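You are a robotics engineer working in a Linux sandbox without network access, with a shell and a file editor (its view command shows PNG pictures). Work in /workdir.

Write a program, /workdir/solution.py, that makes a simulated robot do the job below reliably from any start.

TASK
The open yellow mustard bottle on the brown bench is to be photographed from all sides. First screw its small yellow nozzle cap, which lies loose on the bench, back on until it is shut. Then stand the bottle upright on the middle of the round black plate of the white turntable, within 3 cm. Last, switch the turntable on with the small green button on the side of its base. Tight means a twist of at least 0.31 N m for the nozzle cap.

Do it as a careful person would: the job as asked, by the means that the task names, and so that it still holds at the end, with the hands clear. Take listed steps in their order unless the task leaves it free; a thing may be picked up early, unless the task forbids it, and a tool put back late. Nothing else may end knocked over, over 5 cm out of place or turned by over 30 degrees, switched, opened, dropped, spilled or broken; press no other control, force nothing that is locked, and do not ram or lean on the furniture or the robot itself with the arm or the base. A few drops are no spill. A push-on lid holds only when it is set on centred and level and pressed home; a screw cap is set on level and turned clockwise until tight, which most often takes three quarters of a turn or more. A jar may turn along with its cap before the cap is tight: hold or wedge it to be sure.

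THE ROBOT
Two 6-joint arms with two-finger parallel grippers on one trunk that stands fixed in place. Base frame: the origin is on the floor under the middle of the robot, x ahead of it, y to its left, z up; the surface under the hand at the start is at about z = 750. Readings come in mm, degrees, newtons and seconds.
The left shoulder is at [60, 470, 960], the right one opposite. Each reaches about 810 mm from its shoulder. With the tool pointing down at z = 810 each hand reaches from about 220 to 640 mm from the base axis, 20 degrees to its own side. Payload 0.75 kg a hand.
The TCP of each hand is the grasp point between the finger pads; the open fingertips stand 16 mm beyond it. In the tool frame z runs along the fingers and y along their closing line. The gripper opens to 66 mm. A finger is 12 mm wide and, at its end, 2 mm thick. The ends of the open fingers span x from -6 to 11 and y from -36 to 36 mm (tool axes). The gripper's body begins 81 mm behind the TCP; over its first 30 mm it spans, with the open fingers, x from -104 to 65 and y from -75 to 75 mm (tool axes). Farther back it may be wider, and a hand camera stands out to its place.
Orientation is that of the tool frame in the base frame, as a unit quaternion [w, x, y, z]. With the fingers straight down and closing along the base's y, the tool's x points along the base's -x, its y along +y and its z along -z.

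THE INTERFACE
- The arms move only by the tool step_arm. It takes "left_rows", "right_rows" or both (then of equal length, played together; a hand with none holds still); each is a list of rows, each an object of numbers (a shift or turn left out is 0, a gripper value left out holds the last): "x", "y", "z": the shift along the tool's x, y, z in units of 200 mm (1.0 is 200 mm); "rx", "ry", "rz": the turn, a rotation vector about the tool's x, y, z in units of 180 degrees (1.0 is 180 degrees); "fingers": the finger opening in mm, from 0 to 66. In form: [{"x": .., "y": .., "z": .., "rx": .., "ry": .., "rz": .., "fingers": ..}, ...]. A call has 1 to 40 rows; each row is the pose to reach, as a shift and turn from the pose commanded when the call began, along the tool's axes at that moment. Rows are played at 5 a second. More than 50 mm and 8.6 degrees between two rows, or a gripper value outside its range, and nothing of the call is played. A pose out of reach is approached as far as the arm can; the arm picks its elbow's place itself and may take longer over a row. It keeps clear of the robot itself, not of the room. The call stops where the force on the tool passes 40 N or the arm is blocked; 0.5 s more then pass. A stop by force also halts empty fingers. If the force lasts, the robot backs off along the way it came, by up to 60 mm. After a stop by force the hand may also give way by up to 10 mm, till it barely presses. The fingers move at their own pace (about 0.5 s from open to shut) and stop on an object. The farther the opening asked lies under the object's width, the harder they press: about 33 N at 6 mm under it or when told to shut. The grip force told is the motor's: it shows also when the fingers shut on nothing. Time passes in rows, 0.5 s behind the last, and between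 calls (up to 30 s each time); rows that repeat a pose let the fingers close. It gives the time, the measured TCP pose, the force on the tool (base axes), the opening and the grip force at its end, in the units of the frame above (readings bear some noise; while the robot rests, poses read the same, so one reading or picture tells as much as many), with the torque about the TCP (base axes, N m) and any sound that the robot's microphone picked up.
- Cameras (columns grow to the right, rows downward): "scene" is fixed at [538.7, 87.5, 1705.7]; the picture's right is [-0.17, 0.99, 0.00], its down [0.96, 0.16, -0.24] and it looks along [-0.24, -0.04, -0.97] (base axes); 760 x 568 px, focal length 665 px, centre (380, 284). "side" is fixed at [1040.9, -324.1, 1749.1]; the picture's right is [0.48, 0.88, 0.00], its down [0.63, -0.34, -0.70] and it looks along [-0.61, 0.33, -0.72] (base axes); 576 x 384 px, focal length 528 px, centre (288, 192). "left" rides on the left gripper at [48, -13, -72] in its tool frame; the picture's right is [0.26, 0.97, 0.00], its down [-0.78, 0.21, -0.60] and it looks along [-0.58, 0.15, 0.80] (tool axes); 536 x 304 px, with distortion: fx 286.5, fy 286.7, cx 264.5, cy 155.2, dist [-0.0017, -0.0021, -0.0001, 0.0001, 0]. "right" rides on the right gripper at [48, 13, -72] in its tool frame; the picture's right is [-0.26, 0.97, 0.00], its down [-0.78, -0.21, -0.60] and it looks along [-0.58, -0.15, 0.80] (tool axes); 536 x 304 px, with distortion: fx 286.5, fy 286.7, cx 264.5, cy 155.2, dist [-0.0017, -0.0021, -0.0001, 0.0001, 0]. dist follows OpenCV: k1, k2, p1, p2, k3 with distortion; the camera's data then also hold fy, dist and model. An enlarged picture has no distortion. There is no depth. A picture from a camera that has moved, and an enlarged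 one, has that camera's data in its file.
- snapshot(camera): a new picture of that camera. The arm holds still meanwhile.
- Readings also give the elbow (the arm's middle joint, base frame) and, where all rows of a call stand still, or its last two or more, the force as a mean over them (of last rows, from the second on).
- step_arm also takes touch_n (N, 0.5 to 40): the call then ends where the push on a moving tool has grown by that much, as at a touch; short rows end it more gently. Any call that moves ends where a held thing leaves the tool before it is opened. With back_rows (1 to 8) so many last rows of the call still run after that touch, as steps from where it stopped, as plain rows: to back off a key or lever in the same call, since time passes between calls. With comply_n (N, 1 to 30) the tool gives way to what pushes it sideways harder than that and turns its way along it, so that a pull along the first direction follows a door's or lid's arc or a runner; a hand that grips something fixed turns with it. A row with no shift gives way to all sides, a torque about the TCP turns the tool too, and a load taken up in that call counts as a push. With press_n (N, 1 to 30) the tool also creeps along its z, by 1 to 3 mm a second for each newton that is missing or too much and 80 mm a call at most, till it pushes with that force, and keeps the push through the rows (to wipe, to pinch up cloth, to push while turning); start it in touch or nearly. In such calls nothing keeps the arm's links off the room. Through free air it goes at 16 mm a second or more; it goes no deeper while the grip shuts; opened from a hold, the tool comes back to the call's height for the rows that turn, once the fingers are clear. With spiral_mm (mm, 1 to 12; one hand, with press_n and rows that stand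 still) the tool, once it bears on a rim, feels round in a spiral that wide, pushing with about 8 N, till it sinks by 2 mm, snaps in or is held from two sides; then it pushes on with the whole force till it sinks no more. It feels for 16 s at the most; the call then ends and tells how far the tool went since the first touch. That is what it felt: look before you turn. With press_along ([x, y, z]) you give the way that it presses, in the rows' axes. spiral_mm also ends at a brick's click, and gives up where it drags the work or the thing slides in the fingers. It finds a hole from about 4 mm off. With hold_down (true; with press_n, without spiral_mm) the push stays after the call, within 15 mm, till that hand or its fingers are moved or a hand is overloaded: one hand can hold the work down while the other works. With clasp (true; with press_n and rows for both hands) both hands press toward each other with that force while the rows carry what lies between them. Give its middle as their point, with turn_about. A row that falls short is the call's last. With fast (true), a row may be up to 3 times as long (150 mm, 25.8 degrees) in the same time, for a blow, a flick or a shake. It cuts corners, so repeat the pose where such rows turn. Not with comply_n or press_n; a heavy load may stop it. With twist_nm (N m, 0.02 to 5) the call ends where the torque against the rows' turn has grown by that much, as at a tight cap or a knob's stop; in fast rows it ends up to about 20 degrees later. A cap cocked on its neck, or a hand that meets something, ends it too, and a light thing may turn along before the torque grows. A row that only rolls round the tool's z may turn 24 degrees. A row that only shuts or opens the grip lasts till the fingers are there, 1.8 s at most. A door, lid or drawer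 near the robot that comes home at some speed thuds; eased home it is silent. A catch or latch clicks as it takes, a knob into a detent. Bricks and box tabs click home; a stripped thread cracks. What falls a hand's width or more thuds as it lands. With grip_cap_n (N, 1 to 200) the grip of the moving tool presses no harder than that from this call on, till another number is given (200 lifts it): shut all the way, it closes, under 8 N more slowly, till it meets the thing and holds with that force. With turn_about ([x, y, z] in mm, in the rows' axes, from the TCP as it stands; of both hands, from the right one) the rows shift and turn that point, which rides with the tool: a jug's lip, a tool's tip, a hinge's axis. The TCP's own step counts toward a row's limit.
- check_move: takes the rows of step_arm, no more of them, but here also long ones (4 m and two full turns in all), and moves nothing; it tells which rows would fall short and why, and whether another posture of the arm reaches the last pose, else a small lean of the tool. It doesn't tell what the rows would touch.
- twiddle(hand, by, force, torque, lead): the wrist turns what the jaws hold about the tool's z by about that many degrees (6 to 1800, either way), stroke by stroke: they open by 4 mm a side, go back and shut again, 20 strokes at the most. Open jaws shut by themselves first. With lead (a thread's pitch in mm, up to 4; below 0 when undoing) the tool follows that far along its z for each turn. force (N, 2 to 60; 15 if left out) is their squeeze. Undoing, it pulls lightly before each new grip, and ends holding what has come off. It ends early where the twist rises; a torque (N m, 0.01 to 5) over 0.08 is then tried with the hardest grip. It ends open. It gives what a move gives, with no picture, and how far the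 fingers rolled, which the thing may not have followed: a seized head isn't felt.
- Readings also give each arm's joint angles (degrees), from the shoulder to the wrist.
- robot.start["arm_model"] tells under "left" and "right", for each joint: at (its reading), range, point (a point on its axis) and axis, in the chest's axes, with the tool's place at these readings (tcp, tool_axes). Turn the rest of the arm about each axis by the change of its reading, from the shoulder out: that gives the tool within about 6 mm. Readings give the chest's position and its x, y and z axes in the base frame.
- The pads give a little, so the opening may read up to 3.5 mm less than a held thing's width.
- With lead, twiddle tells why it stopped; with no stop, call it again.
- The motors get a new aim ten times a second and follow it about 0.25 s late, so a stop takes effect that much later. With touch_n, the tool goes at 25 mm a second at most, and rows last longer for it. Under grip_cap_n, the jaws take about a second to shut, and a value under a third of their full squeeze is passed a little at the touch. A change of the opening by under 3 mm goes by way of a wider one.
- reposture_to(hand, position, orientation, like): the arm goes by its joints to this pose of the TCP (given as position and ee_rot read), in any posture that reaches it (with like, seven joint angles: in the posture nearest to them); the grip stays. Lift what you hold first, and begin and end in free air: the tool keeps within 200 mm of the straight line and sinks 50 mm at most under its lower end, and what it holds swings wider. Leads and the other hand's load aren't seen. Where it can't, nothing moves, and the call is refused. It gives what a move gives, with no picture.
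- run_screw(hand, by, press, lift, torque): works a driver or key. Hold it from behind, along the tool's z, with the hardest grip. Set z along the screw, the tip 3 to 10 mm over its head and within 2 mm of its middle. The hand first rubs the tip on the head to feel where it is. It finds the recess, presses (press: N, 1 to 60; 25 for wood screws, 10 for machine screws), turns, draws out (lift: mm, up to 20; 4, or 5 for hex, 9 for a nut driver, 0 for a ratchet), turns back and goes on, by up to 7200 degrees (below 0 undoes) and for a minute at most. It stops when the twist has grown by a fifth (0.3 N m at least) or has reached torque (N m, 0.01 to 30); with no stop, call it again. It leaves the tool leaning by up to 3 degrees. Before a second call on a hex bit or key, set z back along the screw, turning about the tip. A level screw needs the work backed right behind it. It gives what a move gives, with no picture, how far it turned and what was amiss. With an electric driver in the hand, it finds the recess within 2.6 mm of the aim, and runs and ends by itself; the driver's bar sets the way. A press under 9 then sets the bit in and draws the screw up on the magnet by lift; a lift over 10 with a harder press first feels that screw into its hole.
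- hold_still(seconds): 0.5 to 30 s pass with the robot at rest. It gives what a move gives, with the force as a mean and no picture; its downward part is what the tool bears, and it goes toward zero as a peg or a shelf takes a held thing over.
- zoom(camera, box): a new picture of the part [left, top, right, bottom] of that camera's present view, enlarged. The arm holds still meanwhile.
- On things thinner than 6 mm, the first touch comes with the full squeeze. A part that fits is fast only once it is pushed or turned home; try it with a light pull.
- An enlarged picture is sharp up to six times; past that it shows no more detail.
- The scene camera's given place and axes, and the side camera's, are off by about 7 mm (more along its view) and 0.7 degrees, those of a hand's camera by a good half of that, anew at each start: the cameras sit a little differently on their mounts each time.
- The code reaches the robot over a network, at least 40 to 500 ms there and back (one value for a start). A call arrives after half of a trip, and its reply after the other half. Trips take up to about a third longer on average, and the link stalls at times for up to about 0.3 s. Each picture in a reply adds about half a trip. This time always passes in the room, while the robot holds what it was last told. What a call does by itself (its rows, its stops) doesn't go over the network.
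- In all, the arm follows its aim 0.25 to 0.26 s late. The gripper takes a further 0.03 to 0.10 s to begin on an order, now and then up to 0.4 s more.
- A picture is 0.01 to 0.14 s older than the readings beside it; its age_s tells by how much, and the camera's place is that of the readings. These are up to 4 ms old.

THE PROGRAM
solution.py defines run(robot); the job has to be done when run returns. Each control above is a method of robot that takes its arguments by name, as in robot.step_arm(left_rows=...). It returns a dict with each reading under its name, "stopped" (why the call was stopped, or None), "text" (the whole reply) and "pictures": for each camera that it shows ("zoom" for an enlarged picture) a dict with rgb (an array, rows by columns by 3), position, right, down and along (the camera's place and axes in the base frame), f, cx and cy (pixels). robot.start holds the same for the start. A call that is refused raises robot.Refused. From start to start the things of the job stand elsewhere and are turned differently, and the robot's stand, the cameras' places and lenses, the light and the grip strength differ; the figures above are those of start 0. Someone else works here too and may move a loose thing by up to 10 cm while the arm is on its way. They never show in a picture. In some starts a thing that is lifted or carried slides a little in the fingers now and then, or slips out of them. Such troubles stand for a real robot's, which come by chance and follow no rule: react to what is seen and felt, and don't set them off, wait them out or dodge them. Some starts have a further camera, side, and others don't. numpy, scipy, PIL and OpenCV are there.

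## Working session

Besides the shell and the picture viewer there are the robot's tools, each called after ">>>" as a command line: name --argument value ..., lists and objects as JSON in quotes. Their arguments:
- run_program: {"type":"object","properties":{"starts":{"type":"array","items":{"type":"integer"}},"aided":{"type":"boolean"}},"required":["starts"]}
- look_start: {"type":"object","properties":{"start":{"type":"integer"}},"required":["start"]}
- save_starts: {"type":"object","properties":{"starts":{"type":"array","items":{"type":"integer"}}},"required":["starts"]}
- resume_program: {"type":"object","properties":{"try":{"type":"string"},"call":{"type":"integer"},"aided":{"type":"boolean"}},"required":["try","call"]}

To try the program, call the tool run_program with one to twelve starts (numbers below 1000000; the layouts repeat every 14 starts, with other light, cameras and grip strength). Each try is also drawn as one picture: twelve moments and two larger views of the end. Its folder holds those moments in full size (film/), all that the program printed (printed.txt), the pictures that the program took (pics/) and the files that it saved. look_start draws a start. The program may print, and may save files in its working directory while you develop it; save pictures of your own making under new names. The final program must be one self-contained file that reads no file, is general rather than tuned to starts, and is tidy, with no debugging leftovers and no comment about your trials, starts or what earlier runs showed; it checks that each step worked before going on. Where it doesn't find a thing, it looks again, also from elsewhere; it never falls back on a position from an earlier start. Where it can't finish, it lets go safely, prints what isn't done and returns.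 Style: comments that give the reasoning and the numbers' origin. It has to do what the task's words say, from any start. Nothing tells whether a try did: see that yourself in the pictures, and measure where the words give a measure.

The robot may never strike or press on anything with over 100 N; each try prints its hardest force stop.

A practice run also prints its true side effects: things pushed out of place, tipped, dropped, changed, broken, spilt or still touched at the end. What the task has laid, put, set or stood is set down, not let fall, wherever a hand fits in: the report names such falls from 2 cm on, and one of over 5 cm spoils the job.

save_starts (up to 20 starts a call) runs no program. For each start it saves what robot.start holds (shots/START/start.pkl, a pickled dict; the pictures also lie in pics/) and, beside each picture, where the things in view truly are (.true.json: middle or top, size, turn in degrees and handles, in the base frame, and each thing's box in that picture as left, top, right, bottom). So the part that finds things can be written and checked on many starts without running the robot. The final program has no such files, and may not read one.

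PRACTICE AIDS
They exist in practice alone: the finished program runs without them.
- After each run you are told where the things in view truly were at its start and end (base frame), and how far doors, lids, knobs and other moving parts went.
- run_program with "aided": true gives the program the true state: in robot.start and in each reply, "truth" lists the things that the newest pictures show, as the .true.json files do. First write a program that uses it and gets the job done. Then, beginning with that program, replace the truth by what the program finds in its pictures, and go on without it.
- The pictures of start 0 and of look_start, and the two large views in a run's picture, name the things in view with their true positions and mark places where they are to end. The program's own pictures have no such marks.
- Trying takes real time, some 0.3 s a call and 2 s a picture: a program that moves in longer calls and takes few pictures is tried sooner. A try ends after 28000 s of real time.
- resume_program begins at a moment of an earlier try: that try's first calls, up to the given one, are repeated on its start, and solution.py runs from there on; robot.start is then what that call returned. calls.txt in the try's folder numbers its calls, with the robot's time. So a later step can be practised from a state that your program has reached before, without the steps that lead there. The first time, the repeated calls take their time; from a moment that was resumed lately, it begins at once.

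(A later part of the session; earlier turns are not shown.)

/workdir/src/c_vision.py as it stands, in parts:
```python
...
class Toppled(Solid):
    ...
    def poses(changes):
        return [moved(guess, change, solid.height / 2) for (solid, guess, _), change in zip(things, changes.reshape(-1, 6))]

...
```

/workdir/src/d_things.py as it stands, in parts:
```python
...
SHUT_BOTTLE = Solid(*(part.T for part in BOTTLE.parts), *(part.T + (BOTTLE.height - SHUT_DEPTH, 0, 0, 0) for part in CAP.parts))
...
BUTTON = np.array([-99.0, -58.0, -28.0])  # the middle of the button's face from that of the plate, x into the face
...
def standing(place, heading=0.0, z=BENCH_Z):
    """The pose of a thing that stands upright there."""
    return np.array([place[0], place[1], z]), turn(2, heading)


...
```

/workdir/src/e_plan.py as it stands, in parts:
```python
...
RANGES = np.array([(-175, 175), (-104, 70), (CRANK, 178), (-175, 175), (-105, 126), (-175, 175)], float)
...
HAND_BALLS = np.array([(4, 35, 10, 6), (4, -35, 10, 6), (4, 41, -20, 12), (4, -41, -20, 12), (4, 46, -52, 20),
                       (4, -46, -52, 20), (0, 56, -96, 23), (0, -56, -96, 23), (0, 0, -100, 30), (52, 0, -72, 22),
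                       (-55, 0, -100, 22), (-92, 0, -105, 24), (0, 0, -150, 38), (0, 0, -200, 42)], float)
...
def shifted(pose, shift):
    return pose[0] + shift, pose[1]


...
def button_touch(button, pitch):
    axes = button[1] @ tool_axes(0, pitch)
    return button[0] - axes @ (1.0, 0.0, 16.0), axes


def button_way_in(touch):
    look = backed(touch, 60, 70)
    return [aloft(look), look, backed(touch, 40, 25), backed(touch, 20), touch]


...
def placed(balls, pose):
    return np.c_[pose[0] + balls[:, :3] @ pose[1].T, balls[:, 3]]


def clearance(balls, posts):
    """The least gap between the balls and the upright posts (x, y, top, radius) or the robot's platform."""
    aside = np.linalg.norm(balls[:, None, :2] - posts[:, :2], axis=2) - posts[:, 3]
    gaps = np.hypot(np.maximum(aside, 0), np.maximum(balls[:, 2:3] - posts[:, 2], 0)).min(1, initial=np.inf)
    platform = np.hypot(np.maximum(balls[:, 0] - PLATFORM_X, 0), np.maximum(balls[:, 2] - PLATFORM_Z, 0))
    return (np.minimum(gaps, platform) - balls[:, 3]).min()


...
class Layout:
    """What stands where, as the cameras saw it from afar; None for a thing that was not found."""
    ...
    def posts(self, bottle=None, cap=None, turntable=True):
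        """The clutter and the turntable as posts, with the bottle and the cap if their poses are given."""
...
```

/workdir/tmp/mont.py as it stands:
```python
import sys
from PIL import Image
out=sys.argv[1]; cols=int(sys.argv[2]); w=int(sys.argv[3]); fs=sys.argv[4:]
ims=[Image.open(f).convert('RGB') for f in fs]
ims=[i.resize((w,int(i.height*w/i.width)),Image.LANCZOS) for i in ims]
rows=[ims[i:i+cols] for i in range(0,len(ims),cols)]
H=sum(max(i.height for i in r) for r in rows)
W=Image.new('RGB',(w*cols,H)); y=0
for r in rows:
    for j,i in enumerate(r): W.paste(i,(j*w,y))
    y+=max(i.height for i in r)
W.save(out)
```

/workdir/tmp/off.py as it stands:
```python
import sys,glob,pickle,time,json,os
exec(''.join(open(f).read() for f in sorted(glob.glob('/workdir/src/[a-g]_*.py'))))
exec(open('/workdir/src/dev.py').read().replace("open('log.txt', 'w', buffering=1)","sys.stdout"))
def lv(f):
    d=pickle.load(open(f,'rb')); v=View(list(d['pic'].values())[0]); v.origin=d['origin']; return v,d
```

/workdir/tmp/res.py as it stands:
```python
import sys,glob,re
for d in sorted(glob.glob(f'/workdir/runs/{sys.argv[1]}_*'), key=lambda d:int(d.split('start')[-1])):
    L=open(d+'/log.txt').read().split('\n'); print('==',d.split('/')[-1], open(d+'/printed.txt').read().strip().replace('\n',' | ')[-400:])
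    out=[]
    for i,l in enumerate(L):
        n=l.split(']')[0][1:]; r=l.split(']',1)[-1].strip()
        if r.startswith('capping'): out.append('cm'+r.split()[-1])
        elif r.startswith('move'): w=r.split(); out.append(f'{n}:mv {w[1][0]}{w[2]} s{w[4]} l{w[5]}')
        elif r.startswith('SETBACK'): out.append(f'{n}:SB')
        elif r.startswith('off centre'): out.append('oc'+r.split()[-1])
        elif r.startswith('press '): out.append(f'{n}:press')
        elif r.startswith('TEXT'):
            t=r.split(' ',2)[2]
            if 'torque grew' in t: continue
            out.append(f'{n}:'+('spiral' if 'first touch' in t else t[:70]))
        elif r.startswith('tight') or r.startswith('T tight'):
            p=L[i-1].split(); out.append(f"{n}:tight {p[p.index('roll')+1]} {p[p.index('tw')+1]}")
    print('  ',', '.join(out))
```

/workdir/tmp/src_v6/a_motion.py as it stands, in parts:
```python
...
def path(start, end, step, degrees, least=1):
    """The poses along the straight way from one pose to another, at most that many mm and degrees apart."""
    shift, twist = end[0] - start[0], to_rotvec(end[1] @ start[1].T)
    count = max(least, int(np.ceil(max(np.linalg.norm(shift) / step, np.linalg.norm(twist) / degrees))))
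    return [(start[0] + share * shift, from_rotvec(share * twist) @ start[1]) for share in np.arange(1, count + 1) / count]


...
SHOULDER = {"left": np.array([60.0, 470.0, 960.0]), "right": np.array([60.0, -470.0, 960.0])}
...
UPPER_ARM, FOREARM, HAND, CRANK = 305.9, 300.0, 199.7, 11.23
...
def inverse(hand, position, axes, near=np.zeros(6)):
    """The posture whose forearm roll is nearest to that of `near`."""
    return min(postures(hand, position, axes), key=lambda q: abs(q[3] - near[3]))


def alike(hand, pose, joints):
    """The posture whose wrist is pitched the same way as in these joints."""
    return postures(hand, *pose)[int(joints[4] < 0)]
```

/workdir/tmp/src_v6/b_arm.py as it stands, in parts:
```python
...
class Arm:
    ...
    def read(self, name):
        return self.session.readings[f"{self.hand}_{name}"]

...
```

>>> run_program --starts '[148,149,150,151,152,153,154,155,156,157,158,159]'

```text
start 148: the program ran to its end; ended at 431 s after 262 calls; force stops 0; side effects: none; picture: runs/049_start148/film.png
truly, at the start (base frame, mm): mustard bottle middle [453.0, -168.0, 830.0], turned 180.0 degrees; photo turntable top [470.0, 100.0, 797.0], turned 0.0 degrees; turntable button middle [373.0, 42.0, 769.0], slid to -0.0 (shut 0.0, open 2.0); turntable plate middle [470.0, 100.0, 793.0], turned to -0.0 degrees (shut 0.0, open 90.0); photo turntable middle [470.0, 100.0, 768.0], turned -90.0 degrees; nozzle cap middle [353.0, -230.0, 767.0], turned 180.0 degrees; battery pack middle [576.0, 100.0, 769.0], turned -90.0 degrees; soup can middle [573.0, -330.0, 801.0], turned 180.0 degrees
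truly, at the end (base frame, mm): mustard bottle middle [473.0, 94.0, 877.0], turned -107.0 degrees; photo turntable top [470.0, 100.0, 797.0], turned -33.0 degrees; turntable button middle [373.0, 42.0, 769.0], slid to -0.0 (shut 0.0, open 2.0)
truly, parts that move: turntable button slides from 0 (shut) to 2 (open) mm: -0 at the start, -0 to 0.9 on the way, -0 at the end; turntable plate turns from 0 (shut) to 90 (open) degrees: -0 at the start, -0.1 to 187.5 on the way, 187.5 at the end

start 149: the program ran to its end; ended at 380 s after 247 calls; force stops 0; side effects: none; picture: runs/049_start149/film.png
truly, at the start (base frame, mm): mustard bottle middle [327.0, -112.0, 830.0], turned 180.0 degrees; photo turntable top [470.0, 200.0, 797.0], turned 0.0 degrees; turntable button middle [373.0, 142.0, 769.0], slid to -0.0 (shut 0.0, open 2.0); turntable plate middle [470.0, 200.0, 793.0], turned to -0.0 degrees (shut 0.0, open 90.0); nozzle cap middle [400.0, -235.0, 767.0], turned 180.0 degrees; photo turntable middle [470.0, 200.0, 768.0], turned -90.0 degrees; battery pack middle [576.0, 200.0, 769.0], turned -90.0 degrees; soup can middle [620.0, -335.0, 801.0], turned 180.0 degrees
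truly, at the end (base frame, mm): mustard bottle middle [467.0, 189.0, 877.0], turned -124.0 degrees; photo turntable top [470.0, 200.0, 797.0], turned -74.0 degrees; turntable button middle [373.0, 142.0, 769.0], slid to -0.0 (shut 0.0, open 2.0); nozzle cap middle [467.0, 189.0, 966.0], turned 140.0 degrees
truly, parts that move: turntable button slides from 0 (shut) to 2 (open) mm: -0 at the start, -0 to 1.2 on the way, -0 at the end; turntable plate turns from 0 (shut) to 90 (open) degrees: -0 at the start, -0.6 to 174.1 on the way, 174.1 at the end

start 150: the program ran to its end; ended at 448 s after 304 calls; force stops 0; side effects: none; picture: runs/049_start150/film.png
truly, at the start (base frame, mm): mustard bottle middle [316.0, -46.0, 830.0], turned 180.0 degrees; photo turntable top [520.0, 200.0, 797.0], turned 0.0 degrees; turntable button middle [423.0, 142.0, 769.0], slid to -0.0 (shut 0.0, open 2.0); turntable plate middle [520.0, 200.0, 793.0], turned to -0.0 degrees (shut 0.0, open 90.0); photo turntable middle [520.0, 200.0, 768.0], turned -90.0 degrees; nozzle cap middle [319.0, -130.0, 767.0], turned 180.0 degrees; battery pack middle [626.0, 200.0, 769.0], turned -90.0 degrees; soup can middle [539.0, -230.0, 801.0], turned 180.0 degrees
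truly, at the end (base frame, mm): mustard bottle middle [510.0, 199.0, 877.0], turned -126.0 degrees; photo turntable top [520.0, 200.0, 797.0], turned -71.0 degrees; turntable button middle [423.0, 142.0, 769.0], slid to -0.0 (shut 0.0, open 2.0); nozzle cap middle [510.0, 199.0, 966.0], turned 98.0 degrees
truly, parts that move: turntable button slides from 0 (shut) to 2 (open) mm: -0 at the start, -0 to 0.9 on the way, -0 at the end; turntable plate turns from 0 (shut) to 90 (open) degrees: -0 at the start, -1.4 to 173.4 on the way, 173.4 at the end

start 151: the program ran to its end; ended at 399 s after 238 calls; force stops 0; side effects: none; picture: runs/049_start151/film.png
truly, at the start (base frame, mm): mustard bottle middle [484.0, -122.0, 830.0], turned 180.0 degrees; photo turntable top [470.0, 100.0, 797.0], turned 0.0 degrees; turntable button middle [373.0, 42.0, 769.0], slid to -0.0 (shut 0.0, open 2.0); turntable plate middle [470.0, 100.0, 793.0], turned to -0.0 degrees (shut 0.0, open 90.0); photo turntable middle [470.0, 100.0, 768.0], turned -90.0 degrees; nozzle cap middle [341.0, -230.0, 767.0], turned 180.0 degrees; battery pack middle [576.0, 100.0, 769.0], turned -90.0 degrees; soup can middle [561.0, -330.0, 801.0], turned 180.0 degrees
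truly, at the end (base frame, mm): mustard bottle middle [474.0, 94.0, 877.0], turned -93.0 degrees; photo turntable top [470.0, 100.0, 797.0], turned -38.0 degrees; turntable button middle [373.0, 42.0, 769.0], slid to -0.0 (shut 0.0, open 2.0)
truly, parts that move: turntable button slides from 0 (shut) to 2 (open) mm: -0 at the start, -0 to 1.2 on the way, -0 at the end; turntable plate turns from 0 (shut) to 90 (open) degrees: -0 at the start, -0 to 189.7 on the way, 189.7 at the end

start 152: the program ran to its end; ended at 909 s after 492 calls; force stops 0; side effects: none; picture: runs/049_start152/film.png
truly, at the start (base frame, mm): mustard bottle middle [378.0, -150.0, 830.0], turned 180.0 degrees; photo turntable top [420.0, 100.0, 797.0], turned 0.0 degrees; turntable button middle [323.0, 42.0, 769.0], slid to -0.0 (shut 0.0, open 2.0); turntable plate middle [420.0, 100.0, 793.0], turned to -0.0 degrees (shut 0.0, open 90.0); photo turntable middle [420.0, 100.0, 768.0], turned -90.0 degrees; battery pack middle [526.0, 100.0, 769.0], turned -90.0 degrees; nozzle cap middle [417.0, -230.0, 767.0], turned 180.0 degrees; soup can middle [637.0, -330.0, 801.0], turned 180.0 degrees
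truly, at the end (base frame, mm): mustard bottle middle [415.0, 104.0, 877.0], turned -109.0 degrees; photo turntable top [420.0, 100.0, 797.0], turned 6.0 degrees; turntable button middle [323.0, 42.0, 769.0], slid to -0.0 (shut 0.0, open 2.0)
truly, parts that move: turntable button slides from 0 (shut) to 2 (open) mm: -0 at the start, -0 to -0 on the way, -0 at the end; turntable plate turns from 0 (shut) to 90 (open) degrees: -0 at the start, -0 to 5.8 on the way, 5.8 at the end
Setback: the green button is on no side of the base that a hand reaches.
Setback: the green button is on no side of the base that a hand reaches.
Setback: the green button is on no side of the base that a hand reaches.
Setback: the green button is on no side of the base that a hand reaches.
Setback: the green button is on no side of the base that a hand reaches.
Setback: the green button is on no side of the base that a hand reaches.
Setback: the green button is on no side of the base that a hand reaches.
Setback: the green button is on no side of the base that a hand reaches.
Setback: the green button is on no side of the base that a hand reaches.
Setback: the green button is on no side of the base that a hand reaches.
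Setback: the green button is on no side of the base that a hand reaches.
Setback: the green button is on no side of the base that a hand reaches.
Setback: the green button is on no side of the base that a hand reaches.
Setback: the green button is on no side of the base that a hand reaches.
Setback: the green button is on no side of the base that a hand reaches.
Not done: the turntable is not switched on.

start 153: the program ran to its end; ended at 500 s after 276 calls; force stops 0; side effects: none; picture: runs/049_start153/film.png
truly, at the start (base frame, mm): mustard bottle middle [377.0, 12.0, 830.0], turned 180.0 degrees; photo turntable top [570.0, 150.0, 797.0], turned 0.0 degrees; turntable button middle [473.0, 92.0, 769.0], slid to -0.0 (shut 0.0, open 2.0); nozzle cap middle [351.0, -180.0, 767.0], turned -180.0 degrees; soup can middle [571.0, -280.0, 801.0], turned 180.0 degrees; turntable plate middle [570.0, 150.0, 793.0], turned to -0.0 degrees (shut 0.0, open 90.0); photo turntable middle [570.0, 150.0, 768.0], turned -90.0 degrees
truly, at the end (base frame, mm): mustard bottle middle [567.0, 144.0, 877.0], turned 117.0 degrees; photo turntable top [570.0, 150.0, 797.0], turned 4.0 degrees; turntable button middle [473.0, 92.0, 769.0], slid to -0.0 (shut 0.0, open 2.0)
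truly, parts that move: turntable button slides from 0 (shut) to 2 (open) mm: -0 at the start, -0 to 1.6 on the way, -0 at the end; turntable plate turns from 0 (shut) to 90 (open) degrees: -0 at the start, -0 to 215.6 on the way, 215.6 at the end
Setback: the left hand's load has slipped.

start 154: the program ran to its end; ended at 425 s after 258 calls; force stops 0; side effects: none; picture: runs/049_start154/film.png
truly, at the start (base frame, mm): mustard bottle middle [573.0, 27.0, 830.0], turned 180.0 degrees; photo turntable top [470.0, 200.0, 797.0], turned 0.0 degrees; turntable button middle [373.0, 142.0, 769.0], slid to -0.0 (shut 0.0, open 2.0); nozzle cap middle [400.0, -98.0, 767.0], turned -180.0 degrees; turntable plate middle [470.0, 200.0, 793.0], turned to -0.0 degrees (shut 0.0, open 90.0); photo turntable middle [470.0, 200.0, 768.0], turned -90.0 degrees; soup can middle [620.0, -198.0, 801.0], turned 180.0 degrees; battery pack middle [576.0, 200.0, 769.0], turned -90.0 degrees
truly, at the end (base frame, mm): mustard bottle middle [470.0, 195.0, 877.0], turned 66.0 degrees; photo turntable top [470.0, 200.0, 797.0], turned -53.0 degrees; turntable button middle [373.0, 142.0, 769.0], slid to -0.0 (shut 0.0, open 2.0); nozzle cap middle [470.0, 195.0, 966.0], turned 83.0 degrees
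truly, parts that move: turntable button slides from 0 (shut) to 2 (open) mm: -0 at the start, -0 to 0.8 on the way, -0 at the end; turntable plate turns from 0 (shut) to 90 (open) degrees: -0 at the start, -4.9 to 173.3 on the way, 173.3 at the end

start 155: the program ran to its end; ended at 360 s after 232 calls; force stops 0; side effects: none; picture: runs/049_start155/film.png
truly, at the start (base frame, mm): mustard bottle middle [444.0, -171.0, 830.0], turned 180.0 degrees; photo turntable top [470.0, 100.0, 797.0], turned 0.0 degrees; turntable button middle [373.0, 42.0, 769.0], slid to -0.0 (shut 0.0, open 2.0); soup can middle [519.0, -330.0, 801.0], turned 180.0 degrees; nozzle cap middle [299.0, -230.0, 767.0], turned -180.0 degrees; turntable plate middle [470.0, 100.0, 793.0], turned to -0.0 degrees (shut 0.0, open 90.0); photo turntable middle [470.0, 100.0, 768.0], turned -90.0 degrees; battery pack middle [576.0, 100.0, 769.0], turned -90.0 degrees
truly, at the end (base frame, mm): mustard bottle middle [463.0, 89.0, 877.0], turned -133.0 degrees; photo turntable top [470.0, 100.0, 797.0], turned -72.0 degrees; turntable button middle [373.0, 42.0, 769.0], slid to -0.0 (shut 0.0, open 2.0); soup can middle [519.0, -330.0, 801.0], turned 180.0 degrees
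truly, parts that move: turntable button slides from 0 (shut) to 2 (open) mm: -0 at the start, -0 to 0.9 on the way, -0 at the end; turntable plate turns from 0 (shut) to 90 (open) degrees: -0 at the start, -0 to 170.6 on the way, 170.6 at the end

start 156: the program ran to its end; ended at 494 s after 333 calls; force stops 0; side effects: none; picture: runs/049_start156/film.png
truly, at the start (base frame, mm): mustard bottle middle [510.0, -114.0, 830.0], turned 180.0 degrees; photo turntable top [470.0, 150.0, 797.0], turned 0.0 degrees; turntable button middle [373.0, 92.0, 769.0], slid to -0.0 (shut 0.0, open 2.0); nozzle cap middle [400.0, -100.0, 767.0], turned -180.0 degrees; turntable plate middle [470.0, 150.0, 793.0], turned to -0.0 degrees (shut 0.0, open 90.0); photo turntable middle [470.0, 150.0, 768.0], turned -90.0 degrees; soup can middle [620.0, -200.0, 801.0], turned 180.0 degrees
truly, at the end (base frame, mm): mustard bottle middle [472.0, 147.0, 877.0], turned -134.0 degrees; photo turntable top [470.0, 150.0, 797.0], turned -48.0 degrees; turntable button middle [373.0, 92.0, 769.0], slid to -0.0 (shut 0.0, open 2.0); nozzle cap middle [472.0, 147.0, 966.0], turned -106.0 degrees
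truly, parts that move: turntable button slides from 0 (shut) to 2 (open) mm: -0 at the start, -0 to 1.8 on the way, -0 at the end; turntable plate turns from 0 (shut) to 90 (open) degrees: -0 at the start, -0 to 187.6 on the way, 187.6 at the end

start 157: the program ran to its end; ended at 489 s after 268 calls; force stops 0; side effects: none; picture: runs/049_start157/film.png
truly, at the start (base frame, mm): mustard bottle middle [420.0, 56.0, 830.0], turned 180.0 degrees; photo turntable top [420.0, 200.0, 797.0], turned 0.0 degrees; turntable button middle [323.0, 142.0, 769.0], slid to -0.0 (shut 0.0, open 2.0); turntable plate middle [420.0, 200.0, 793.0], turned to -0.0 degrees (shut 0.0, open 90.0); photo turntable middle [420.0, 200.0, 768.0], turned -90.0 degrees; battery pack middle [526.0, 200.0, 769.0], turned -90.0 degrees; nozzle cap middle [350.0, -188.0, 767.0], turned 180.0 degrees
truly, at the end (base frame, mm): mustard bottle middle [430.0, 195.0, 877.0], turned 131.0 degrees; photo turntable top [420.0, 200.0, 797.0], turned 4.0 degrees; turntable button middle [323.0, 142.0, 769.0], slid to -0.0 (shut 0.0, open 2.0); nozzle cap middle [430.0, 195.0, 966.0], turned 149.0 degrees
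truly, parts that move: turntable button slides from 0 (shut) to 2 (open) mm: -0 at the start, -0 to 1 on the way, -0 at the end; turntable plate turns from 0 (shut) to 90 (open) degrees: -0 at the start, -0 to 204.4 on the way, 204.4 at the end

start 158: the program ran to its end; ended at 423 s after 292 calls; force stops 0; side effects: none; picture: runs/049_start158/film.png
truly, at the start (base frame, mm): mustard bottle middle [563.0, -51.0, 830.0], turned 180.0 degrees; photo turntable top [470.0, 200.0, 797.0], turned 0.0 degrees; turntable button middle [373.0, 142.0, 769.0], slid to -0.0 (shut 0.0, open 2.0); turntable plate middle [470.0, 200.0, 793.0], turned to -0.0 degrees (shut 0.0, open 90.0); photo turntable middle [470.0, 200.0, 768.0], turned -90.0 degrees; nozzle cap middle [400.0, -99.0, 767.0], turned 180.0 degrees; battery pack middle [576.0, 200.0, 769.0], turned -90.0 degrees
truly, at the end (base frame, mm): mustard bottle middle [471.0, 190.0, 877.0], turned -130.0 degrees; photo turntable top [470.0, 200.0, 797.0], turned -63.0 degrees; turntable button middle [373.0, 142.0, 769.0], slid to -0.0 (shut 0.0, open 2.0); nozzle cap middle [471.0, 190.0, 966.0], turned 67.0 degrees
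truly, parts that move: turntable button slides from 0 (shut) to 2 (open) mm: -0 at the start, -0 to 1.8 on the way, -0 at the end; turntable plate turns from 0 (shut) to 90 (open) degrees: -0 at the start, -1.3 to 184.8 on the way, 184.8 at the end
Setback: the bottle slides in the fingers.

start 159: the program ran to its end; ended at 499 s after 330 calls; force stops 0; side effects: none; picture: runs/049_start159/film.png
truly, at the start (base frame, mm): mustard bottle middle [370.0, 26.0, 830.0], turned 180.0 degrees; photo turntable top [520.0, 200.0, 797.0], turned 0.0 degrees; turntable button middle [423.0, 142.0, 769.0], slid to -0.0 (shut 0.0, open 2.0); nozzle cap middle [308.0, -130.0, 767.0], turned -180.0 degrees; soup can middle [528.0, -230.0, 801.0], turned 180.0 degrees; turntable plate middle [520.0, 200.0, 793.0], turned to -0.0 degrees (shut 0.0, open 90.0); photo turntable middle [520.0, 200.0, 768.0], turned -90.0 degrees
truly, at the end (base frame, mm): mustard bottle middle [521.0, 192.0, 877.0], turned 59.0 degrees; photo turntable top [520.0, 200.0, 797.0], turned -78.0 degrees; turntable button middle [423.0, 142.0, 769.0], slid to -0.0 (shut 0.0, open 2.0); nozzle cap middle [521.0, 192.0, 966.0], turned 135.0 degrees
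truly, parts that move: turntable button slides from 0 (shut) to 2 (open) mm: -0 at the start, -0 to 1.1 on the way, -0 at the end; turntable plate turns from 0 (shut) to 90 (open) degrees: -0 at the start, -0.1 to 169 on the way, 169 at the end
Setback: the left camera does not find the bottle.
Setback: the left camera does not find the bottle.
```

```bash
cd /workdir; python3 tmp/res.py 049 | cut -c1-420; grep -n "survey\|press\|button\|mv [lr]\|TEXT" runs/049_start152/log.txt | awk -F'[][]' '$2>195' | cut -c1-200 | head -50
```

```text
== 049_start148 
   cm-87.0, 5:mv r70 s0 l30, cm38.0, 177:tight 349.7 0.62, oc215, 188:mv l40 s0 l90, oc5, 239:press, 254:heard: click, oc7
== 049_start149 
   cm-22.0, 5:mv r70 s0 l30, cm45.0, 154:tight 354.4 0.68, oc296, 166:mv l25 s0 l90, oc11, 224:press, 239:heard: click, oc11
== 049_start150 
   cm-22.0, 6:mv r70 s0 l30, cm18.0, 99:spiral, 171:tight 361.2 0.67, oc300, 182:mv l40 s0 l90, oc44, 239:mv l40 s0 l30, oc11, 280:press, 296:heard: click, oc10
== 049_start151 
   cm-65.0, 5:mv r55 s0 l30, cm33.0, 150:tight 354.0 0.67, oc217, 162:mv l25 s0 l90, oc7, 216:press, 230:heard: click, oc7
== 049_start152  button is on no side of the base that a hand reaches. | Setback: the green button is on no side of the base that a hand reaches. | Setback: the green button is on no side of the base that a hand reaches. | Setback: the green button is on no side of the base that a hand reaches. | Setback: the green button is on no side of the base that a hand reaches. | Not done: the turntable is not switched on.
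   cm-58.0, 5:mv r70 s0 l30, cm-10.0, 48:mv r55 s0 l30, cm4.0, 80:mv r55 s0 l30, cm7.0, 209:tight 356.2 0.63, oc227, 220:mv r25 s0 l90, oc6, 272:press, 277:press, 282:SB, oc6, 287:press, 292:press, 297:SB, oc7, 302:press, 307:press, 312:SB, oc6, 317:press, 322:press, 327:SB, oc6, 332:press, 337:press, 342:SB, oc6, 347:press, 352:press, 357:SB, oc6, 362:press, 367:press, 372:SB, oc7, 377:press, 382:press, 387:SB, oc6,
== 049_start153 Setback: the left hand's load has slipped.
   cm-22.0, 5:mv l55 s0 l30, cm29.0, 156:tight 360.7 0.68, oc275, 168:mv l40 s40 l90, 193:SB, oc259, 197:mv l40 s0 l90, oc5, 253:press, 268:heard: click, oc6
== 049_start154 
   cm-131.0, 5:mv l10 s80 l30, cm25.0, 168:tight 362.1 0.69, oc253, 179:mv l40 s0 l90, oc5, 236:press, 250:heard: click, oc5
== 049_start155 
   cm-112.0, 6:mv r70 s0 l30, cm36.0, 144:tight 346.9 0.66, oc219, 156:mv l25 s40 l90, oc11, 210:press, 224:heard: click, oc15
== 049_start156 
   cm-72.0, 5:mv r55 s0 l90, cm18.0, 247:tight 355.7 0.67, oc229, 258:mv l40 s0 l90, oc5, 310:press, 325:heard: click, oc4
== 049_start157 
   cm-77.0, 6:mv l55 s0 l30, cm29.0, 173:tight 374.3 0.68, oc288, 184:mv l25 s0 l90, oc10, 244:press, 260:heard: click, oc10
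== 049_start158 Setback: the bottle slides in the fingers.
   cm-89.0, 6:mv r55 s80 l30, 32:SB, cm-41.0, 36:mv r70 s0 l30, cm20.0, 201:tight 354.3 0.66, oc251, 212:mv l40 s0 l90, oc11, 270:press, 284:heard: click, oc11
== 049_start159 Setback: the left camera does not find the bottle. | Setback: the left camera does not find the bottle.
   cm-33.0, 6:mv l55 s0 l30, cm5.0, 45:mv l55 s0 l30, cm17.0, 90:SB, cm17.0, 106:SB, cm1.0, 110:mv l55 s0 l30, cm9.0, 236:tight 350.3 0.67, oc289, 248:mv l25 s0 l90, oc7, 305:press, 321:heard: click, oc9
241:[200]    TEXT step_arm stopped in row 11 (right hand): the torque grew by the amount asked; the commanded pose is now the measured one
253:[212]    mv r [ 360.5 -119.4 1004. ] err [-0.1 -0.1 11.3] [ 1.4 -0.7  0.4] q [51 20 73 -3 86 24] 65.7 
254:[213]    mv r [ 323.1 -186.6 1059.6] err [ 0.3 -2.  -0.4] [ 0.  -0.1 -0.2] q [47  5 84  0 91 21] 65.7 
255:[216]    mv l [304.1 -10.5 864.5] err [ 5.5 -1.5  9. ] [-1.5 -0.8  0.6] q [ 60  35 121 -12 -57   4] 66.0 
256:[218]    mv r [ 263.5 -519.8 1076.5] err [ 3.5  0.2 -3.5] [0.2 0.9 0.3] q [-14 -28 113   0  95   1] 65.7 
257:[219]    mv l [ 260.7  519.8 1072.1] err [ 0.7 -0.2 -7.9] [-0.1  1.6 -0.1] q [-14 -28 114   0  95   1] 66.0 
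258:[220] survey (array([ 342., -135.,  750.]), -66) None (array([398.,  85., 797.]), 0)  0
262:[221]    mv r [ 392.1 -252.7 1054.1] err [-0.9 -2.5 -5.9] [-0.8  1.  -0.1] q [   7   13   96   60   96 -113] 65.7 
263:[222]    mv r [ 393.8 -249.5  868. ] err [0.8 0.7 0.7] [-0.3 -0.  -0.4] q [   8   33  106   62   81 -140] 65.7 
265:[224]    mv r [ 385.7 -212.3  830.4] err [ 1.1 -0.2  1.1] [ 0.2 -0.1  0. ] q [  13   39  103   64   77 -143] 65.7 
267:[226]    mv r [ 376.  -183.5  821.2] err [1.8 1.  0.3] [ 0.2 -0.7 -0.1] q [  18   40  103   66   74 -143] 65.7 
270:[228]    mv r [ 358.2 -153.8  819. ] err [-2.2 -1.3 -3.5] [0.1 0.4 0.2] q [  23   40  104   68   72 -142] 65.7 
272:[230]    mv r [ 343.3 -122.3  818.4] err [-2.6 -1.6 -4.7] [-0.5  0.9  0.1] q [  28   40  103   71   69 -140] 65.7 
275:[232]    mv r [ 342.7 -122.1  849.3] err [-1.3 -0.8  0.5] [-0.4 -0.5  0.3] q [  28   35  104   70   70 -135] 49.9 
278:[234]    mv r [ 341.7 -121.6  877.4] err [-2.3 -0.3 -1.4] [-0.2  0.5  0.2] q [  28   32  104   69   72 -131] 49.9 
281:[236]    mv r [ 341.9 -122.4  909.3] err [-2.1 -1.1  0.5] [-0.2  0.1  0.1] q [  28   27  104   67   73 -127] 49.9 
285:[238]    mv r [351.8 -85.3 913.5] err [-0.8  0.2  4.3] [ 0.2 -0.5 -0.3] q [  32   27  103   74   65 -123] 49.9 
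288:[240]    mv r [363.  -48.5 904.3] err [-0.3  0.1 -4.8] [-0.1  0.4  0.2] q [  36   30  100   79   57 -120] 49.9 
291:[242]    mv r [373.8 -11.9 909.1] err [-0.2 -0.3  0.1] [-0.2  0.2 -0.1] q [  40   31   98   84   48 -116] 49.9 
294:[244]    mv r [384.4  25.2 908.9] err [-0.3 -0.1 -0.1] [ 0.3  0.2 -0. ] q [  44   33   93   90   40 -114] 49.9 
297:[246]    mv r [395.6  62.2 908.4] err [ 0.2 -0.  -0.5] [-0.1  0.1  0. ] q [  49   36   87   92   30 -109] 49.9 
300:[248]    mv r [405.1  98.6 907.5] err [-0.9 -0.5 -1.3] [-0.  -0.2 -0.3] q [  53   40   80   92   20 -102] 49.9 
306:[251]    mv r [403.9 109.2 907.5] err [-0.5 -0.3  0. ] [-0.1  0.1  0. ] q [ 54  41  77  88  19 -98] 49.9 
320:[265]    mv r [374.1  -8.1 905.5] err [1.2 2.2 1.3] [0.5 0.7 0.1] q [  46   26  110  121   32 -137] 65.8 
321:[267]    mv r [ 263.6 -519.9 1075.8] err [ 3.6  0.1 -4.2] [0.4 0.5 0.5] q [-14 -28 114   0  95   0] 65.8 
322:[268] survey (array([394.,  90., 797.]), 72) None (array([398.,  85., 797.]), 0)  0
324:[270] survey (array([394.,  90., 797.]), 72) None (array([398.,  85., 797.]), 0)  0
326:[272] survey (array([394.,  90., 797.]), 72) None (array([398.,  85., 797.]), 0)  0
328:[272] press left 45 [340.1 184.3 769. ]
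329:[273]    mv l [ 337.8  256.3 1055.2] err [-2.   1.4 -4.8] [0.3 0.3 0.2] q [  15  -12  115 -134  -70   91] 66.0 
330:[274]    mv l [348.6 253.4 854.2] err [ 8.8 -1.5  3.2] [-0.2 -0.9  0.3] q [  15   12  133 -110  -46   48] 66.0 
331:[277]    mv l [ 260.6  519.8 1071.9] err [ 0.6 -0.2 -8.1] [-0.1  1.7 -0.1] q [-14 -28 114   0  95   1] 66.0 
332:[277] press right 45 [456.9 -13.3 769. ]
333:[278]    mv r [ 456.   -87.9 1051.1] err [-1.2 -4.  -8.9] [-1.3  1.2 -0.4] q [ 31  22  72  41  67 -68] 65.8 
334:[279]    mv r [458.1 -82.5 849.2] err [ 0.9  1.4 -1.8] [ 0.3 -0.2 -0.1] q [  32   36   90   60   44 -100] 65.8 
335:[282]    mv r [ 263.6 -518.9 1076.6] err [ 3.6  1.1 -3.4] [0.4 0.6 0.4] q [-14 -28 113   0  95   1] 65.8 
336:[282] SETBACK the green button is on no side of the base that a hand reaches
337:[283] survey (array([394.,  90., 797.]), 72) None (array([398.,  85., 797.]), 0)  0
339:[285] survey (array([394.,  90., 797.]), 72) None (array([399.,  85., 797.]), 0)  0
341:[287] survey (array([394.,  90., 797.]), 72) None (array([398.,  85., 797.]), 0)  0
343:[287] press left 45 [340.1 184.2 769. ]
344:[288]    mv l [ 338.3  255.1 1051.5] err [-1.5  0.3 -8.5] [0.5 1.2 0.1] q [  15  -11  115 -134  -70   92] 66.0 
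345:[289]    mv l [347.  254.1 857.6] err [ 7.2 -0.7  6.6] [-0.1 -1.8  0.3] q [  15   11  133 -109  -46   48] 66.0 
346:[292]    mv l [ 257.6  519.7 1075.8] err [-2.4 -0.3 -4.2] [-0.1  0.5  0.1] q [-14 -29 114   0  95   1] 66.0 
347:[292] press right 45 [456.9 -13.3 769. ]
348:[293]    mv r [ 456.3  -88.2 1051. ] err [-0.9 -4.3 -9. ] [-1.2  0.9 -0.2] q [ 31  22  72  41  66 -68] 65.8 
349:[294]    mv r [456.  -82.5 850.3] err [-1.2  1.4 -0.7] [-0.   0.2 -0.1] q [ 32  36  90  59  44 -99] 65.8 
350:[297]    mv r [ 263.9 -519.2 1076.4] err [ 3.9  0.8 -3.6] [0.2 0.8 0.6] q [-14 -28 113   0  95   1] 65.8 
351:[297] SETBACK the green button is on no side of the base that a hand reaches
352:[298] survey (array([394.,  90., 797.]), 72) None (array([398.,  85., 797.]), 0)  0
```

View /workdir/runs/049_start152/film.png

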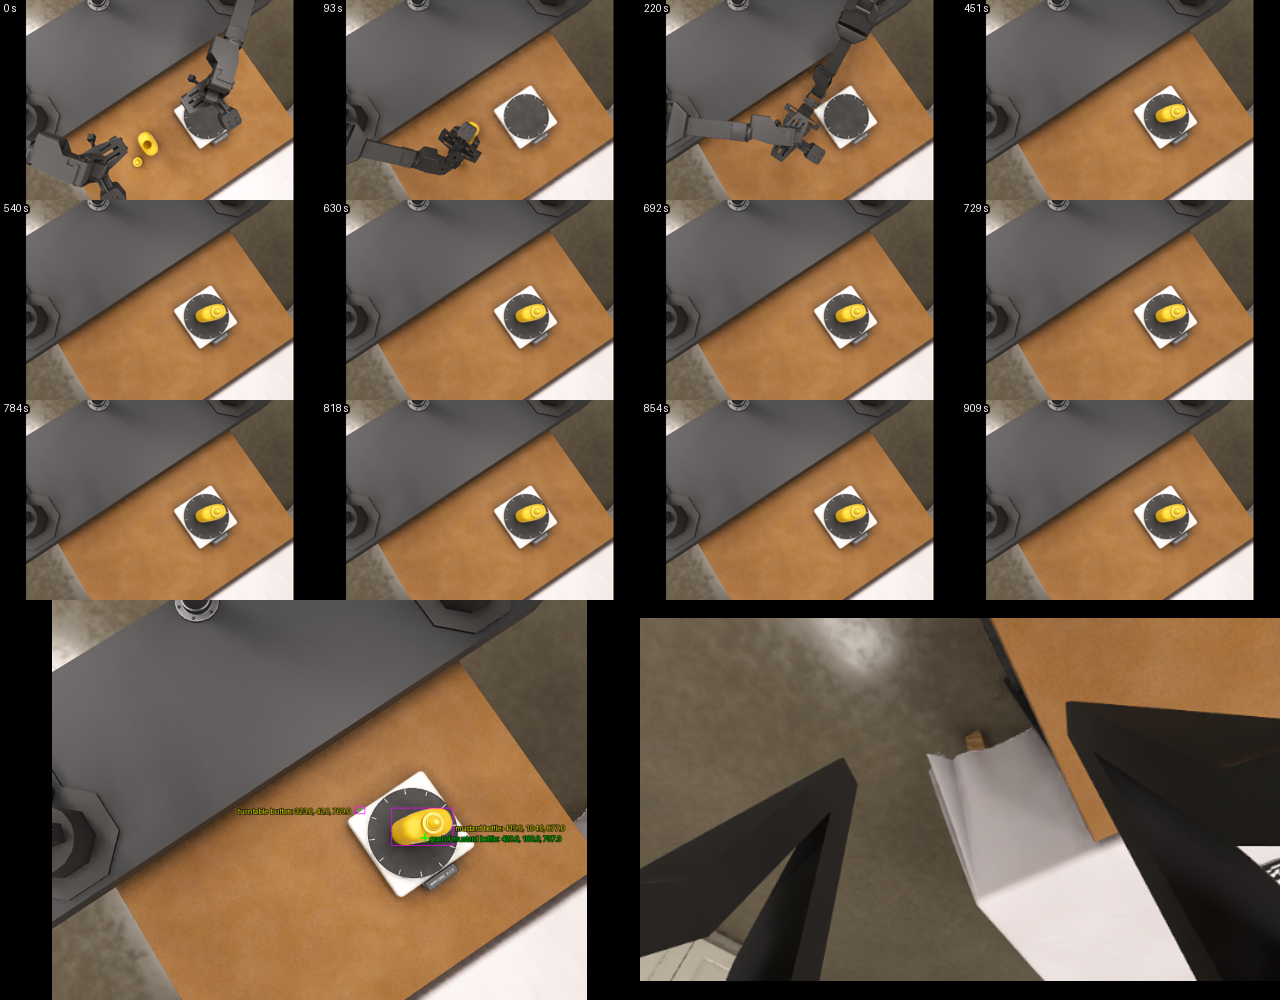

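```bash
cd /workdir && cat > tmp/t19.py <<'EOF'
exec(open('/workdir/tmp/off.py').read())
def parts(hand,poses,posts):
    q=inverse(hand,*poses[0]); R=J=C=P=np.inf; wj=None
    for a,b in zip(poses[:1]+poses,poses):
        for p in path(a,b,45,15):
            before,q=q,alike(hand,p,q)
            R=min(R,UPPER_ARM+FOREARM-np.linalg.norm(p[0]-HAND*p[1][:,2]-SHOULDER[hand]))
            j=min((q-RANGES[:,0]).min(),(RANGES[:,1]-q).min(),abs(q[4]),75-abs(q-before).max())
            if 2*j<J: J,wj=2*j,q.round()
            B=placed(HAND_BALLS,p); P=min(P,clearance(B,np.empty((0,4)))); C=min(C,clearance(B+[1000,0,0,0],posts+[1000,0,0,0]))
    return f'{hand[0]} reach {R:.0f} joint {J:.0f} plat {P:.0f} bottle {C:.0f}'
for xy in ((398,85),(420,100),(400,200),(590,150),(490,80)):
    L=Layout(SHUT_BOTTLE,[]); L.plate=standing(xy,0,797); L.bottle=standing(xy,72,797); posts=L.posts(L.bottle,turntable=False)
    b=shifted(L.plate,BUTTON); print(xy)
    for pitch in (45,55,62,70,78):
        print('  ',pitch,' | '.join(parts(h,button_way_in(button_touch(b,pitch))[::-1],posts) for h in ('left','right')))
EOF
python3 tmp/t19.py; grep -h "\] press " runs/04[0249]_*/log.txt | awk '{print $3,$4}' | sort | uniq -c
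```

```text
(398, 85)
   45 l reach 101 joint 55 plat -22 bottle 67 | r reach 53 joint 40 plat -22 bottle 67
   55 l reach 87 joint 60 plat -15 bottle 44 | r reach 41 joint 44 plat -15 bottle 44
   62 l reach 78 joint 61 plat -4 bottle 28 | r reach 32 joint 45 plat -4 bottle 28
   70 l reach 67 joint 62 plat 4 bottle 11 | r reach 22 joint 45 plat 4 bottle 11
   78 l reach 57 joint 60 plat 17 bottle -3 | r reach 12 joint 42 plat 17 bottle -3
(420, 100)
   45 l reach 112 joint 58 plat -14 bottle 67 | r reach 38 joint 34 plat -14 bottle 67
   55 l reach 97 joint 62 plat -7 bottle 44 | r reach 25 joint 37 plat -7 bottle 44
   62 l reach 87 joint 64 plat 4 bottle 28 | r reach 15 joint 37 plat 4 bottle 28
   70 l reach 75 joint 63 plat 18 bottle 11 | r reach 5 joint 29 plat 18 bottle 11
   78 l reach 63 joint 62 plat 33 bottle -3 | r reach -6 joint 0 plat 33 bottle -3
(400, 200)
   45 l reach 198 joint 65 plat -22 bottle 67 | r reach -53 joint -25 plat -22 bottle 67
   55 l reach 181 joint 74 plat -15 bottle 44 | r reach -63 joint -20 plat -15 bottle 44
   62 l reach 170 joint 68 plat -4 bottle 28 | r reach -70 joint -18 plat -4 bottle 28
   70 l reach 156 joint 67 plat 6 bottle 11 | r reach -79 joint -15 plat 6 bottle 11
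   78 l reach 144 joint 72 plat 18 bottle -3 | r reach -87 joint -14 plat 18 bottle -3
(590, 150)
   45 l reach 107 joint 50 plat 129 bottle 67 | r reach -44 joint -25 plat 129 bottle 67
   55 l reach 83 joint 51 plat 150 bottle 44 | r reach -63 joint -20 plat 150 bottle 44
   62 l reach 65 joint 50 plat 159 bottle 28 | r reach -76 joint -18 plat 159 bottle 28
   70 l reach 45 joint 46 plat 171 bottle 11 | r reach -92 joint -15 plat 171 bottle 11
   78 l reach 25 joint 40 plat 184 bottle -3 | r reach -108 joint -14 plat 184 bottle -3
(490, 80)
   45 l reach 83 joint 47 plat 46 bottle 67 | r reach 45 joint 33 plat 46 bottle 67
   55 l reach 65 joint 49 plat 57 bottle 44 | r reach 28 joint 35 plat 57 bottle 44
   62 l reach 53 joint 49 plat 67 bottle 28 | r reach 16 joint 34 plat 67 bottle 28
   70 l reach 38 joint 47 plat 80 bottle 11 | r reach 3 joint 21 plat 80 bottle 11
   78 l reach 23 joint 43 plat 93 bottle -3 | r reach -11 joint 0 plat 93 bottle -3
     15 left 45
     23 left 55
     22 left 62
      8 right 45
      7 right 62
```

```bash
cd /workdir && echo == 153; awk -F'[][]' '$2>=168 && $2<=197' runs/049_start153/log.txt | grep -v "steer" | cut -c1-190; echo == 159; awk -F'[][]' '$2<=112' runs/049_start159/log.txt | grep -v "steer\|down\|mv r\|in-hand" | cut -c1-170 | tail -48
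```

```text
== 153
[168] survey (array([374., -57., 750.]), -269) None (array([568., 139., 797.]), 0)  0
[168] off centre 275
[168] plate margin 38.0
[168] move left 40 -89 40 90 [567.8 138.6 797. ] -63
[169]    mv l [ 370.6   73.8 1051.7] err [-2.1  3.8 -8.3] [ 1.1  1.  -0.1] q [ 38   9  94  48  53 -72] 65.9 
[170]    mv l [372.5  70.7 875.8] err [-0.2  0.7 -0.6] [ 0.2 -0.1  0.2] q [  39   24  109   77   37 -112] 65.9 
[171]     fit bottle [0.91, 0.92] [397.8 -43.2 769.2] up [3.1 3.7] hd -85
[172]    mv l [395.3  57.8 871.7] err [ 0.9 -0.4  0.7] [-0.2  0.   0.2] q [  37   28  105   83   39 -112] 65.9 
[173]     fit bottle [0.96, 0.96] [398.7 -41.3 768.7] up [2.8 3.8] hd -84
[174]    mv l [394.3  32.5 857.8] err [ 0.2  0.3 -0.5] [ 0.1 -0.3 -0.4] q [  41   32  102   85   35 -112] 65.9 
[175]     fit bottle [0.82, 0.82] [397.  -40.5 765.9] up [2.9 4. ] hd -83
[176]    mv l [393.6  -3.5 854.5] err [-0.5 -1.  -0.5] [0.2 0.1 0.1] q [  44   35   96   84   32 -107] 65.9 
[177]     fit bottle [0.91, 0.73] [392.4 -40.9 763.4] up [3.2 3.8] hd -83
[178]    mv l [393.7 -37.9 852.6] err [-0.5  0.2  0. ] [-0.2 -0.2  0.1] q [  47   39   88   81   30 -100] 65.9 
[178]    before closing
[179]    closed 52.3
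[180]    mv l [389.3  -0.2 852.1] err [ 0.1 -1.3 -0.2] [-0.2  0.1 -0.6] q [  44   35   97   86   33 -109] 52.3 
[181]    mv l [388.8   2.9 880.1] err [-0.5  2.7 -2.1] [ 0.5 -0.   0. ] q [  44   31   97   80   33 -102] 54.3 
[182]     fit bottle []
[182]    in-hand None 54.3 96
[183]    mv l [387.8   0.8 915.3] err [-1.5  0.1  3.1] [-0.2  0.1 -0.5] q [ 44  28  96  73  35 -94] 43.6 
[183]    setback
[184]      down [388.2  -0.9 917.7] -25.7 [3.9, -2.5, -7.9] [ 0.  -2.5 -0.6  0.8 -0.1 -0.5] 
[185]      down [389.3  -2.2 919.8] -17.6 [7.3, -3.8, -3.5] [ 0.1 -2.  -0.2  0.6 -0.3 -0.2] 
[186]      down [389.6  -3.1 920.5] -10.9 [4.2, -3.4, -0.1] [ 0.1 -1.4 -0.1  0.4 -0.3 -0.1] 
[187]      down [389.3  -2.9 919.3] -6.1 [1.5, 0.5, 2.2] [ 0.1 -0.9 -0.2  0.5 -0.3 -0.2] 
[188]      down [389.9  -4.1 917.8] -1.6 [2.3, -1.4, 3.8] [-0.  -0.5 -0.1  0.3 -0.2 -0.3] 
[189]      down [389.9  -5.  917.3] 3.9 [2.3, -2.2, 5.8] [ 0.  -0.1  0.1  0.2 -0.5 -0.5] 
[190]      down [389.8  -6.7 916.7] 9.3 [0.8, -1.6, 9.0] [-0.2  0.3  0.2 -0.1 -0.3 -0.4] 
[191]      down [390.   -8.3 915.6] 14.2 [1.8, -4.4, 10.3] [-0.2  0.6  0.4 -0.3 -0.5 -0.3] 
[191]    down
[193]    open
[193] SETBACK the left hand's load has slipped
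[194]    mv l [379.6 122.6 947.2] err [ 2.6  1.3 -3. ] [0.2 0.4 0.6] q [  31   12  117   82   44 -113] 65.7 
[196]    mv l [ 263.9  519.3 1076.1] err [ 3.9 -0.7 -3.9] [-0.5  0.9 -0.6] q [-14 -28 113   0  95   1] 65.7 
[197] survey (array([370., -30., 750.]), -270) None (array([568., 139., 797.]), 0)  0
[197] off centre 259
[197] plate margin 38.0
[197] move left 40 -90 0 90 [567.8 138.6 797. ] -65
== 159
[47]    mv l [339.  126.4 884.9] err [-1.3 -2.3 -0.8] [ 0.3  0.2 -0.1] q [ 40  13 116  47  35 -82] 65.9 
[48]     fit bottle [0.92, 0.91] [318.3   8.1 740.5] up [-1.  -1.5] hd -90
[49]    mv l [315.7 100.8 852.1] err [-2.2 -0.2 -0. ] [-0.1  0.1 -0.2] q [ 46  18 117  50  30 -86] 65.9 
[50]     fit bottle [0.75, 0.75] [318.1   5.3 741.4] up [-0.8 -1.6] hd -91
[51]    mv l [320.   70.8 841.9] err [ 0.4  0.6 -0.9] [-0.  -0.1 -0.3] q [ 48  23 111  48  29 -83] 65.9 
[52]     fit bottle [0.83, 0.83] [320.9   5.  741.2] up [-0.8 -1.9] hd -91
[53]    mv l [321.8  36.  842. ] err [-1.   1.5 -1. ] [-0.1  0.3 -0. ] q [ 51  27 103  43  30 -74] 65.9 
[54]     fit bottle [0.68, 0.52] [324.3   5.5 741.2] up [-0.9 -2.3] hd -91
[55]    mv l [325.7   0.3 844. ] err [0.2 0.9 0.8] [0.2 0.2 0.1] q [ 54  31  95  36  33 -65] 65.9 
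[55]    before closing
[56]    closed 53.3
[57]    mv l [325.3  -0.3 875.2] err [-0.6 -0.4  1.6] [-0.1 -0.4 -0. ] q [ 54  28  93  32  36 -59] 53.3 
[58]     fit bottle []
[58]    lifted
[59]    mv l [305.1  -0.  873.2] err [-2.9  1.2 -0.4] [ 0.3  0.3 -0.4] q [ 55  27  95  33  37 -63] 53.3 
[60]     fit bottle [0.44] [305.3   7.3 783.4] up [-0.9 -2.2] hd -95
[60]    carried
[74]    open
[75]    mv l [320.7 116.2 880.3] err [ 3.  -2.8  1.4] [-0.2  0.   0.3] q [ 42  13 118  52  34 -92] 66.2 
[77]    mv l [ 263.8  519.2 1076.3] err [ 3.8 -0.8 -3.7] [-0.1  0.7 -0.4] q [-14 -28 113   0  95   1] 66.2 
[78] survey (array([332.,  -7., 750.]), 89) (array([ 321., -129.,  750.]), 0) (array([537., 197., 797.]), 1)  20
[78] capping margin 17.0
[81]     fit bottle [1.0, 1.0] [306.4   8.1 753. ] up [ 1.1 -2.6] hd -92
[83]     fit bottle [1.0, 1.0] [305.9   6.3 753.1] up [ 1.1 -2.6] hd -92
[85]     fit bottle [1.0, 1.0] [306.    5.4 753.1] up [ 1.1 -2.7] hd -92
[88]    mv l [ 334.6  121.3 1054.1] err [ 0.4  2.  -5.9] [0.8 0.3 0.8] q [ 29   1 123 -83 -60  57] 66.2 
[89]    mv l [338.2 117.2 874.6] err [ 4.  -2.1  6.3] [-0.8 -0.9 -0.2] q [ 29  32 126 -67 -71  20] 66.2 
[90]     fit bottle []
[90] SETBACK the left camera does not find the bottle
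[91]    mv l [338.6 117.7 869.2] err [ 4.4 -1.6  0.9] [-0.7 -0.7  0.2] q [ 29  32 126 -66 -71  19] 66.2 
[93]    mv l [ 260.9  519.9 1072.3] err [ 0.9 -0.1 -7.7] [ 0.   1.5 -0.1] q [-14 -28 114   0  95   1] 66.2 
[94] survey (array([332.,  -7., 750.]), 89) (array([ 321., -129.,  750.]), 0) (array([537., 197., 797.]), 1)  20
[94] capping margin 17.0
[97]     fit bottle [1.0, 1.0] [306.4   8.5 753.1] up [ 1.1 -2.7] hd -92
[99]     fit bottle [1.0, 1.0] [305.9   6.4 753.3] up [ 1.1 -2.7] hd -92
[101]     fit bottle [1.0, 1.0] [306.    5.8 752.9] up [ 1.1 -2.7] hd -92
[104]    mv l [ 334.3  121.8 1054.3] err [ 0.3  2.5 -5.7] [0.8 0.2 0.4] q [ 29   1 123 -83 -60  57] 66.2 
[105]    mv l [338.5 116.3 871.8] err [ 4.5 -3.   3.5] [-0.8 -0.6  0.3] q [ 29  32 126 -66 -71  19] 66.2 
[106]     fit bottle []
[106] SETBACK the left camera does not find the bottle
[107]    mv l [336.3 116.4 871.1] err [ 2.3 -2.9  2.8] [-0.4 -0.9 -0.4] q [ 29  32 126 -67 -71  19] 66.2 
[109]    mv l [ 260.8  519.9 1072.5] err [ 0.8 -0.1 -7.5] [-0.4  1.2 -0.2] q [-14 -28 114   0  95   1] 66.2 
[110] survey (array([332.,  -7., 750.]), 89) (array([ 321., -129.,  750.]), 0) (array([537., 197., 797.]), 1)  20
[110] capping margin 1.0
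[110] better 15.0
[110] move left 55 -91 0 30 [350. -20. 750.] -74
[111]    mv l [ 333.4  125.3 1053.5] err [-0.7  4.4 -6.5] [1.2 0.7 0.2] q [ 40   1  97  29  63 -59] 66.2 
[112]    mv l [332.3 122.  885.3] err [-1.8  1.1 -0.4] [0.2 0.2 0.1] q [ 40  13 116  47  37 -85] 66.2 
```

```bash
cd /workdir && python3 tmp/mont.py tmp/m.png 2 536 runs/049_start159/f090.png runs/049_start159/f106.png runs/049_start153/f182.png runs/049_start159/f058.png runs/049_start159/f048.png runs/049_start159/f060.png; grep -c . /dev/null; grep -h "in-hand" runs/04[0249]_*/log.txt | grep -v cap | awk '{n++; if ($3=="None") k++} END {print n, k}'
```

```text
0
838 93
```

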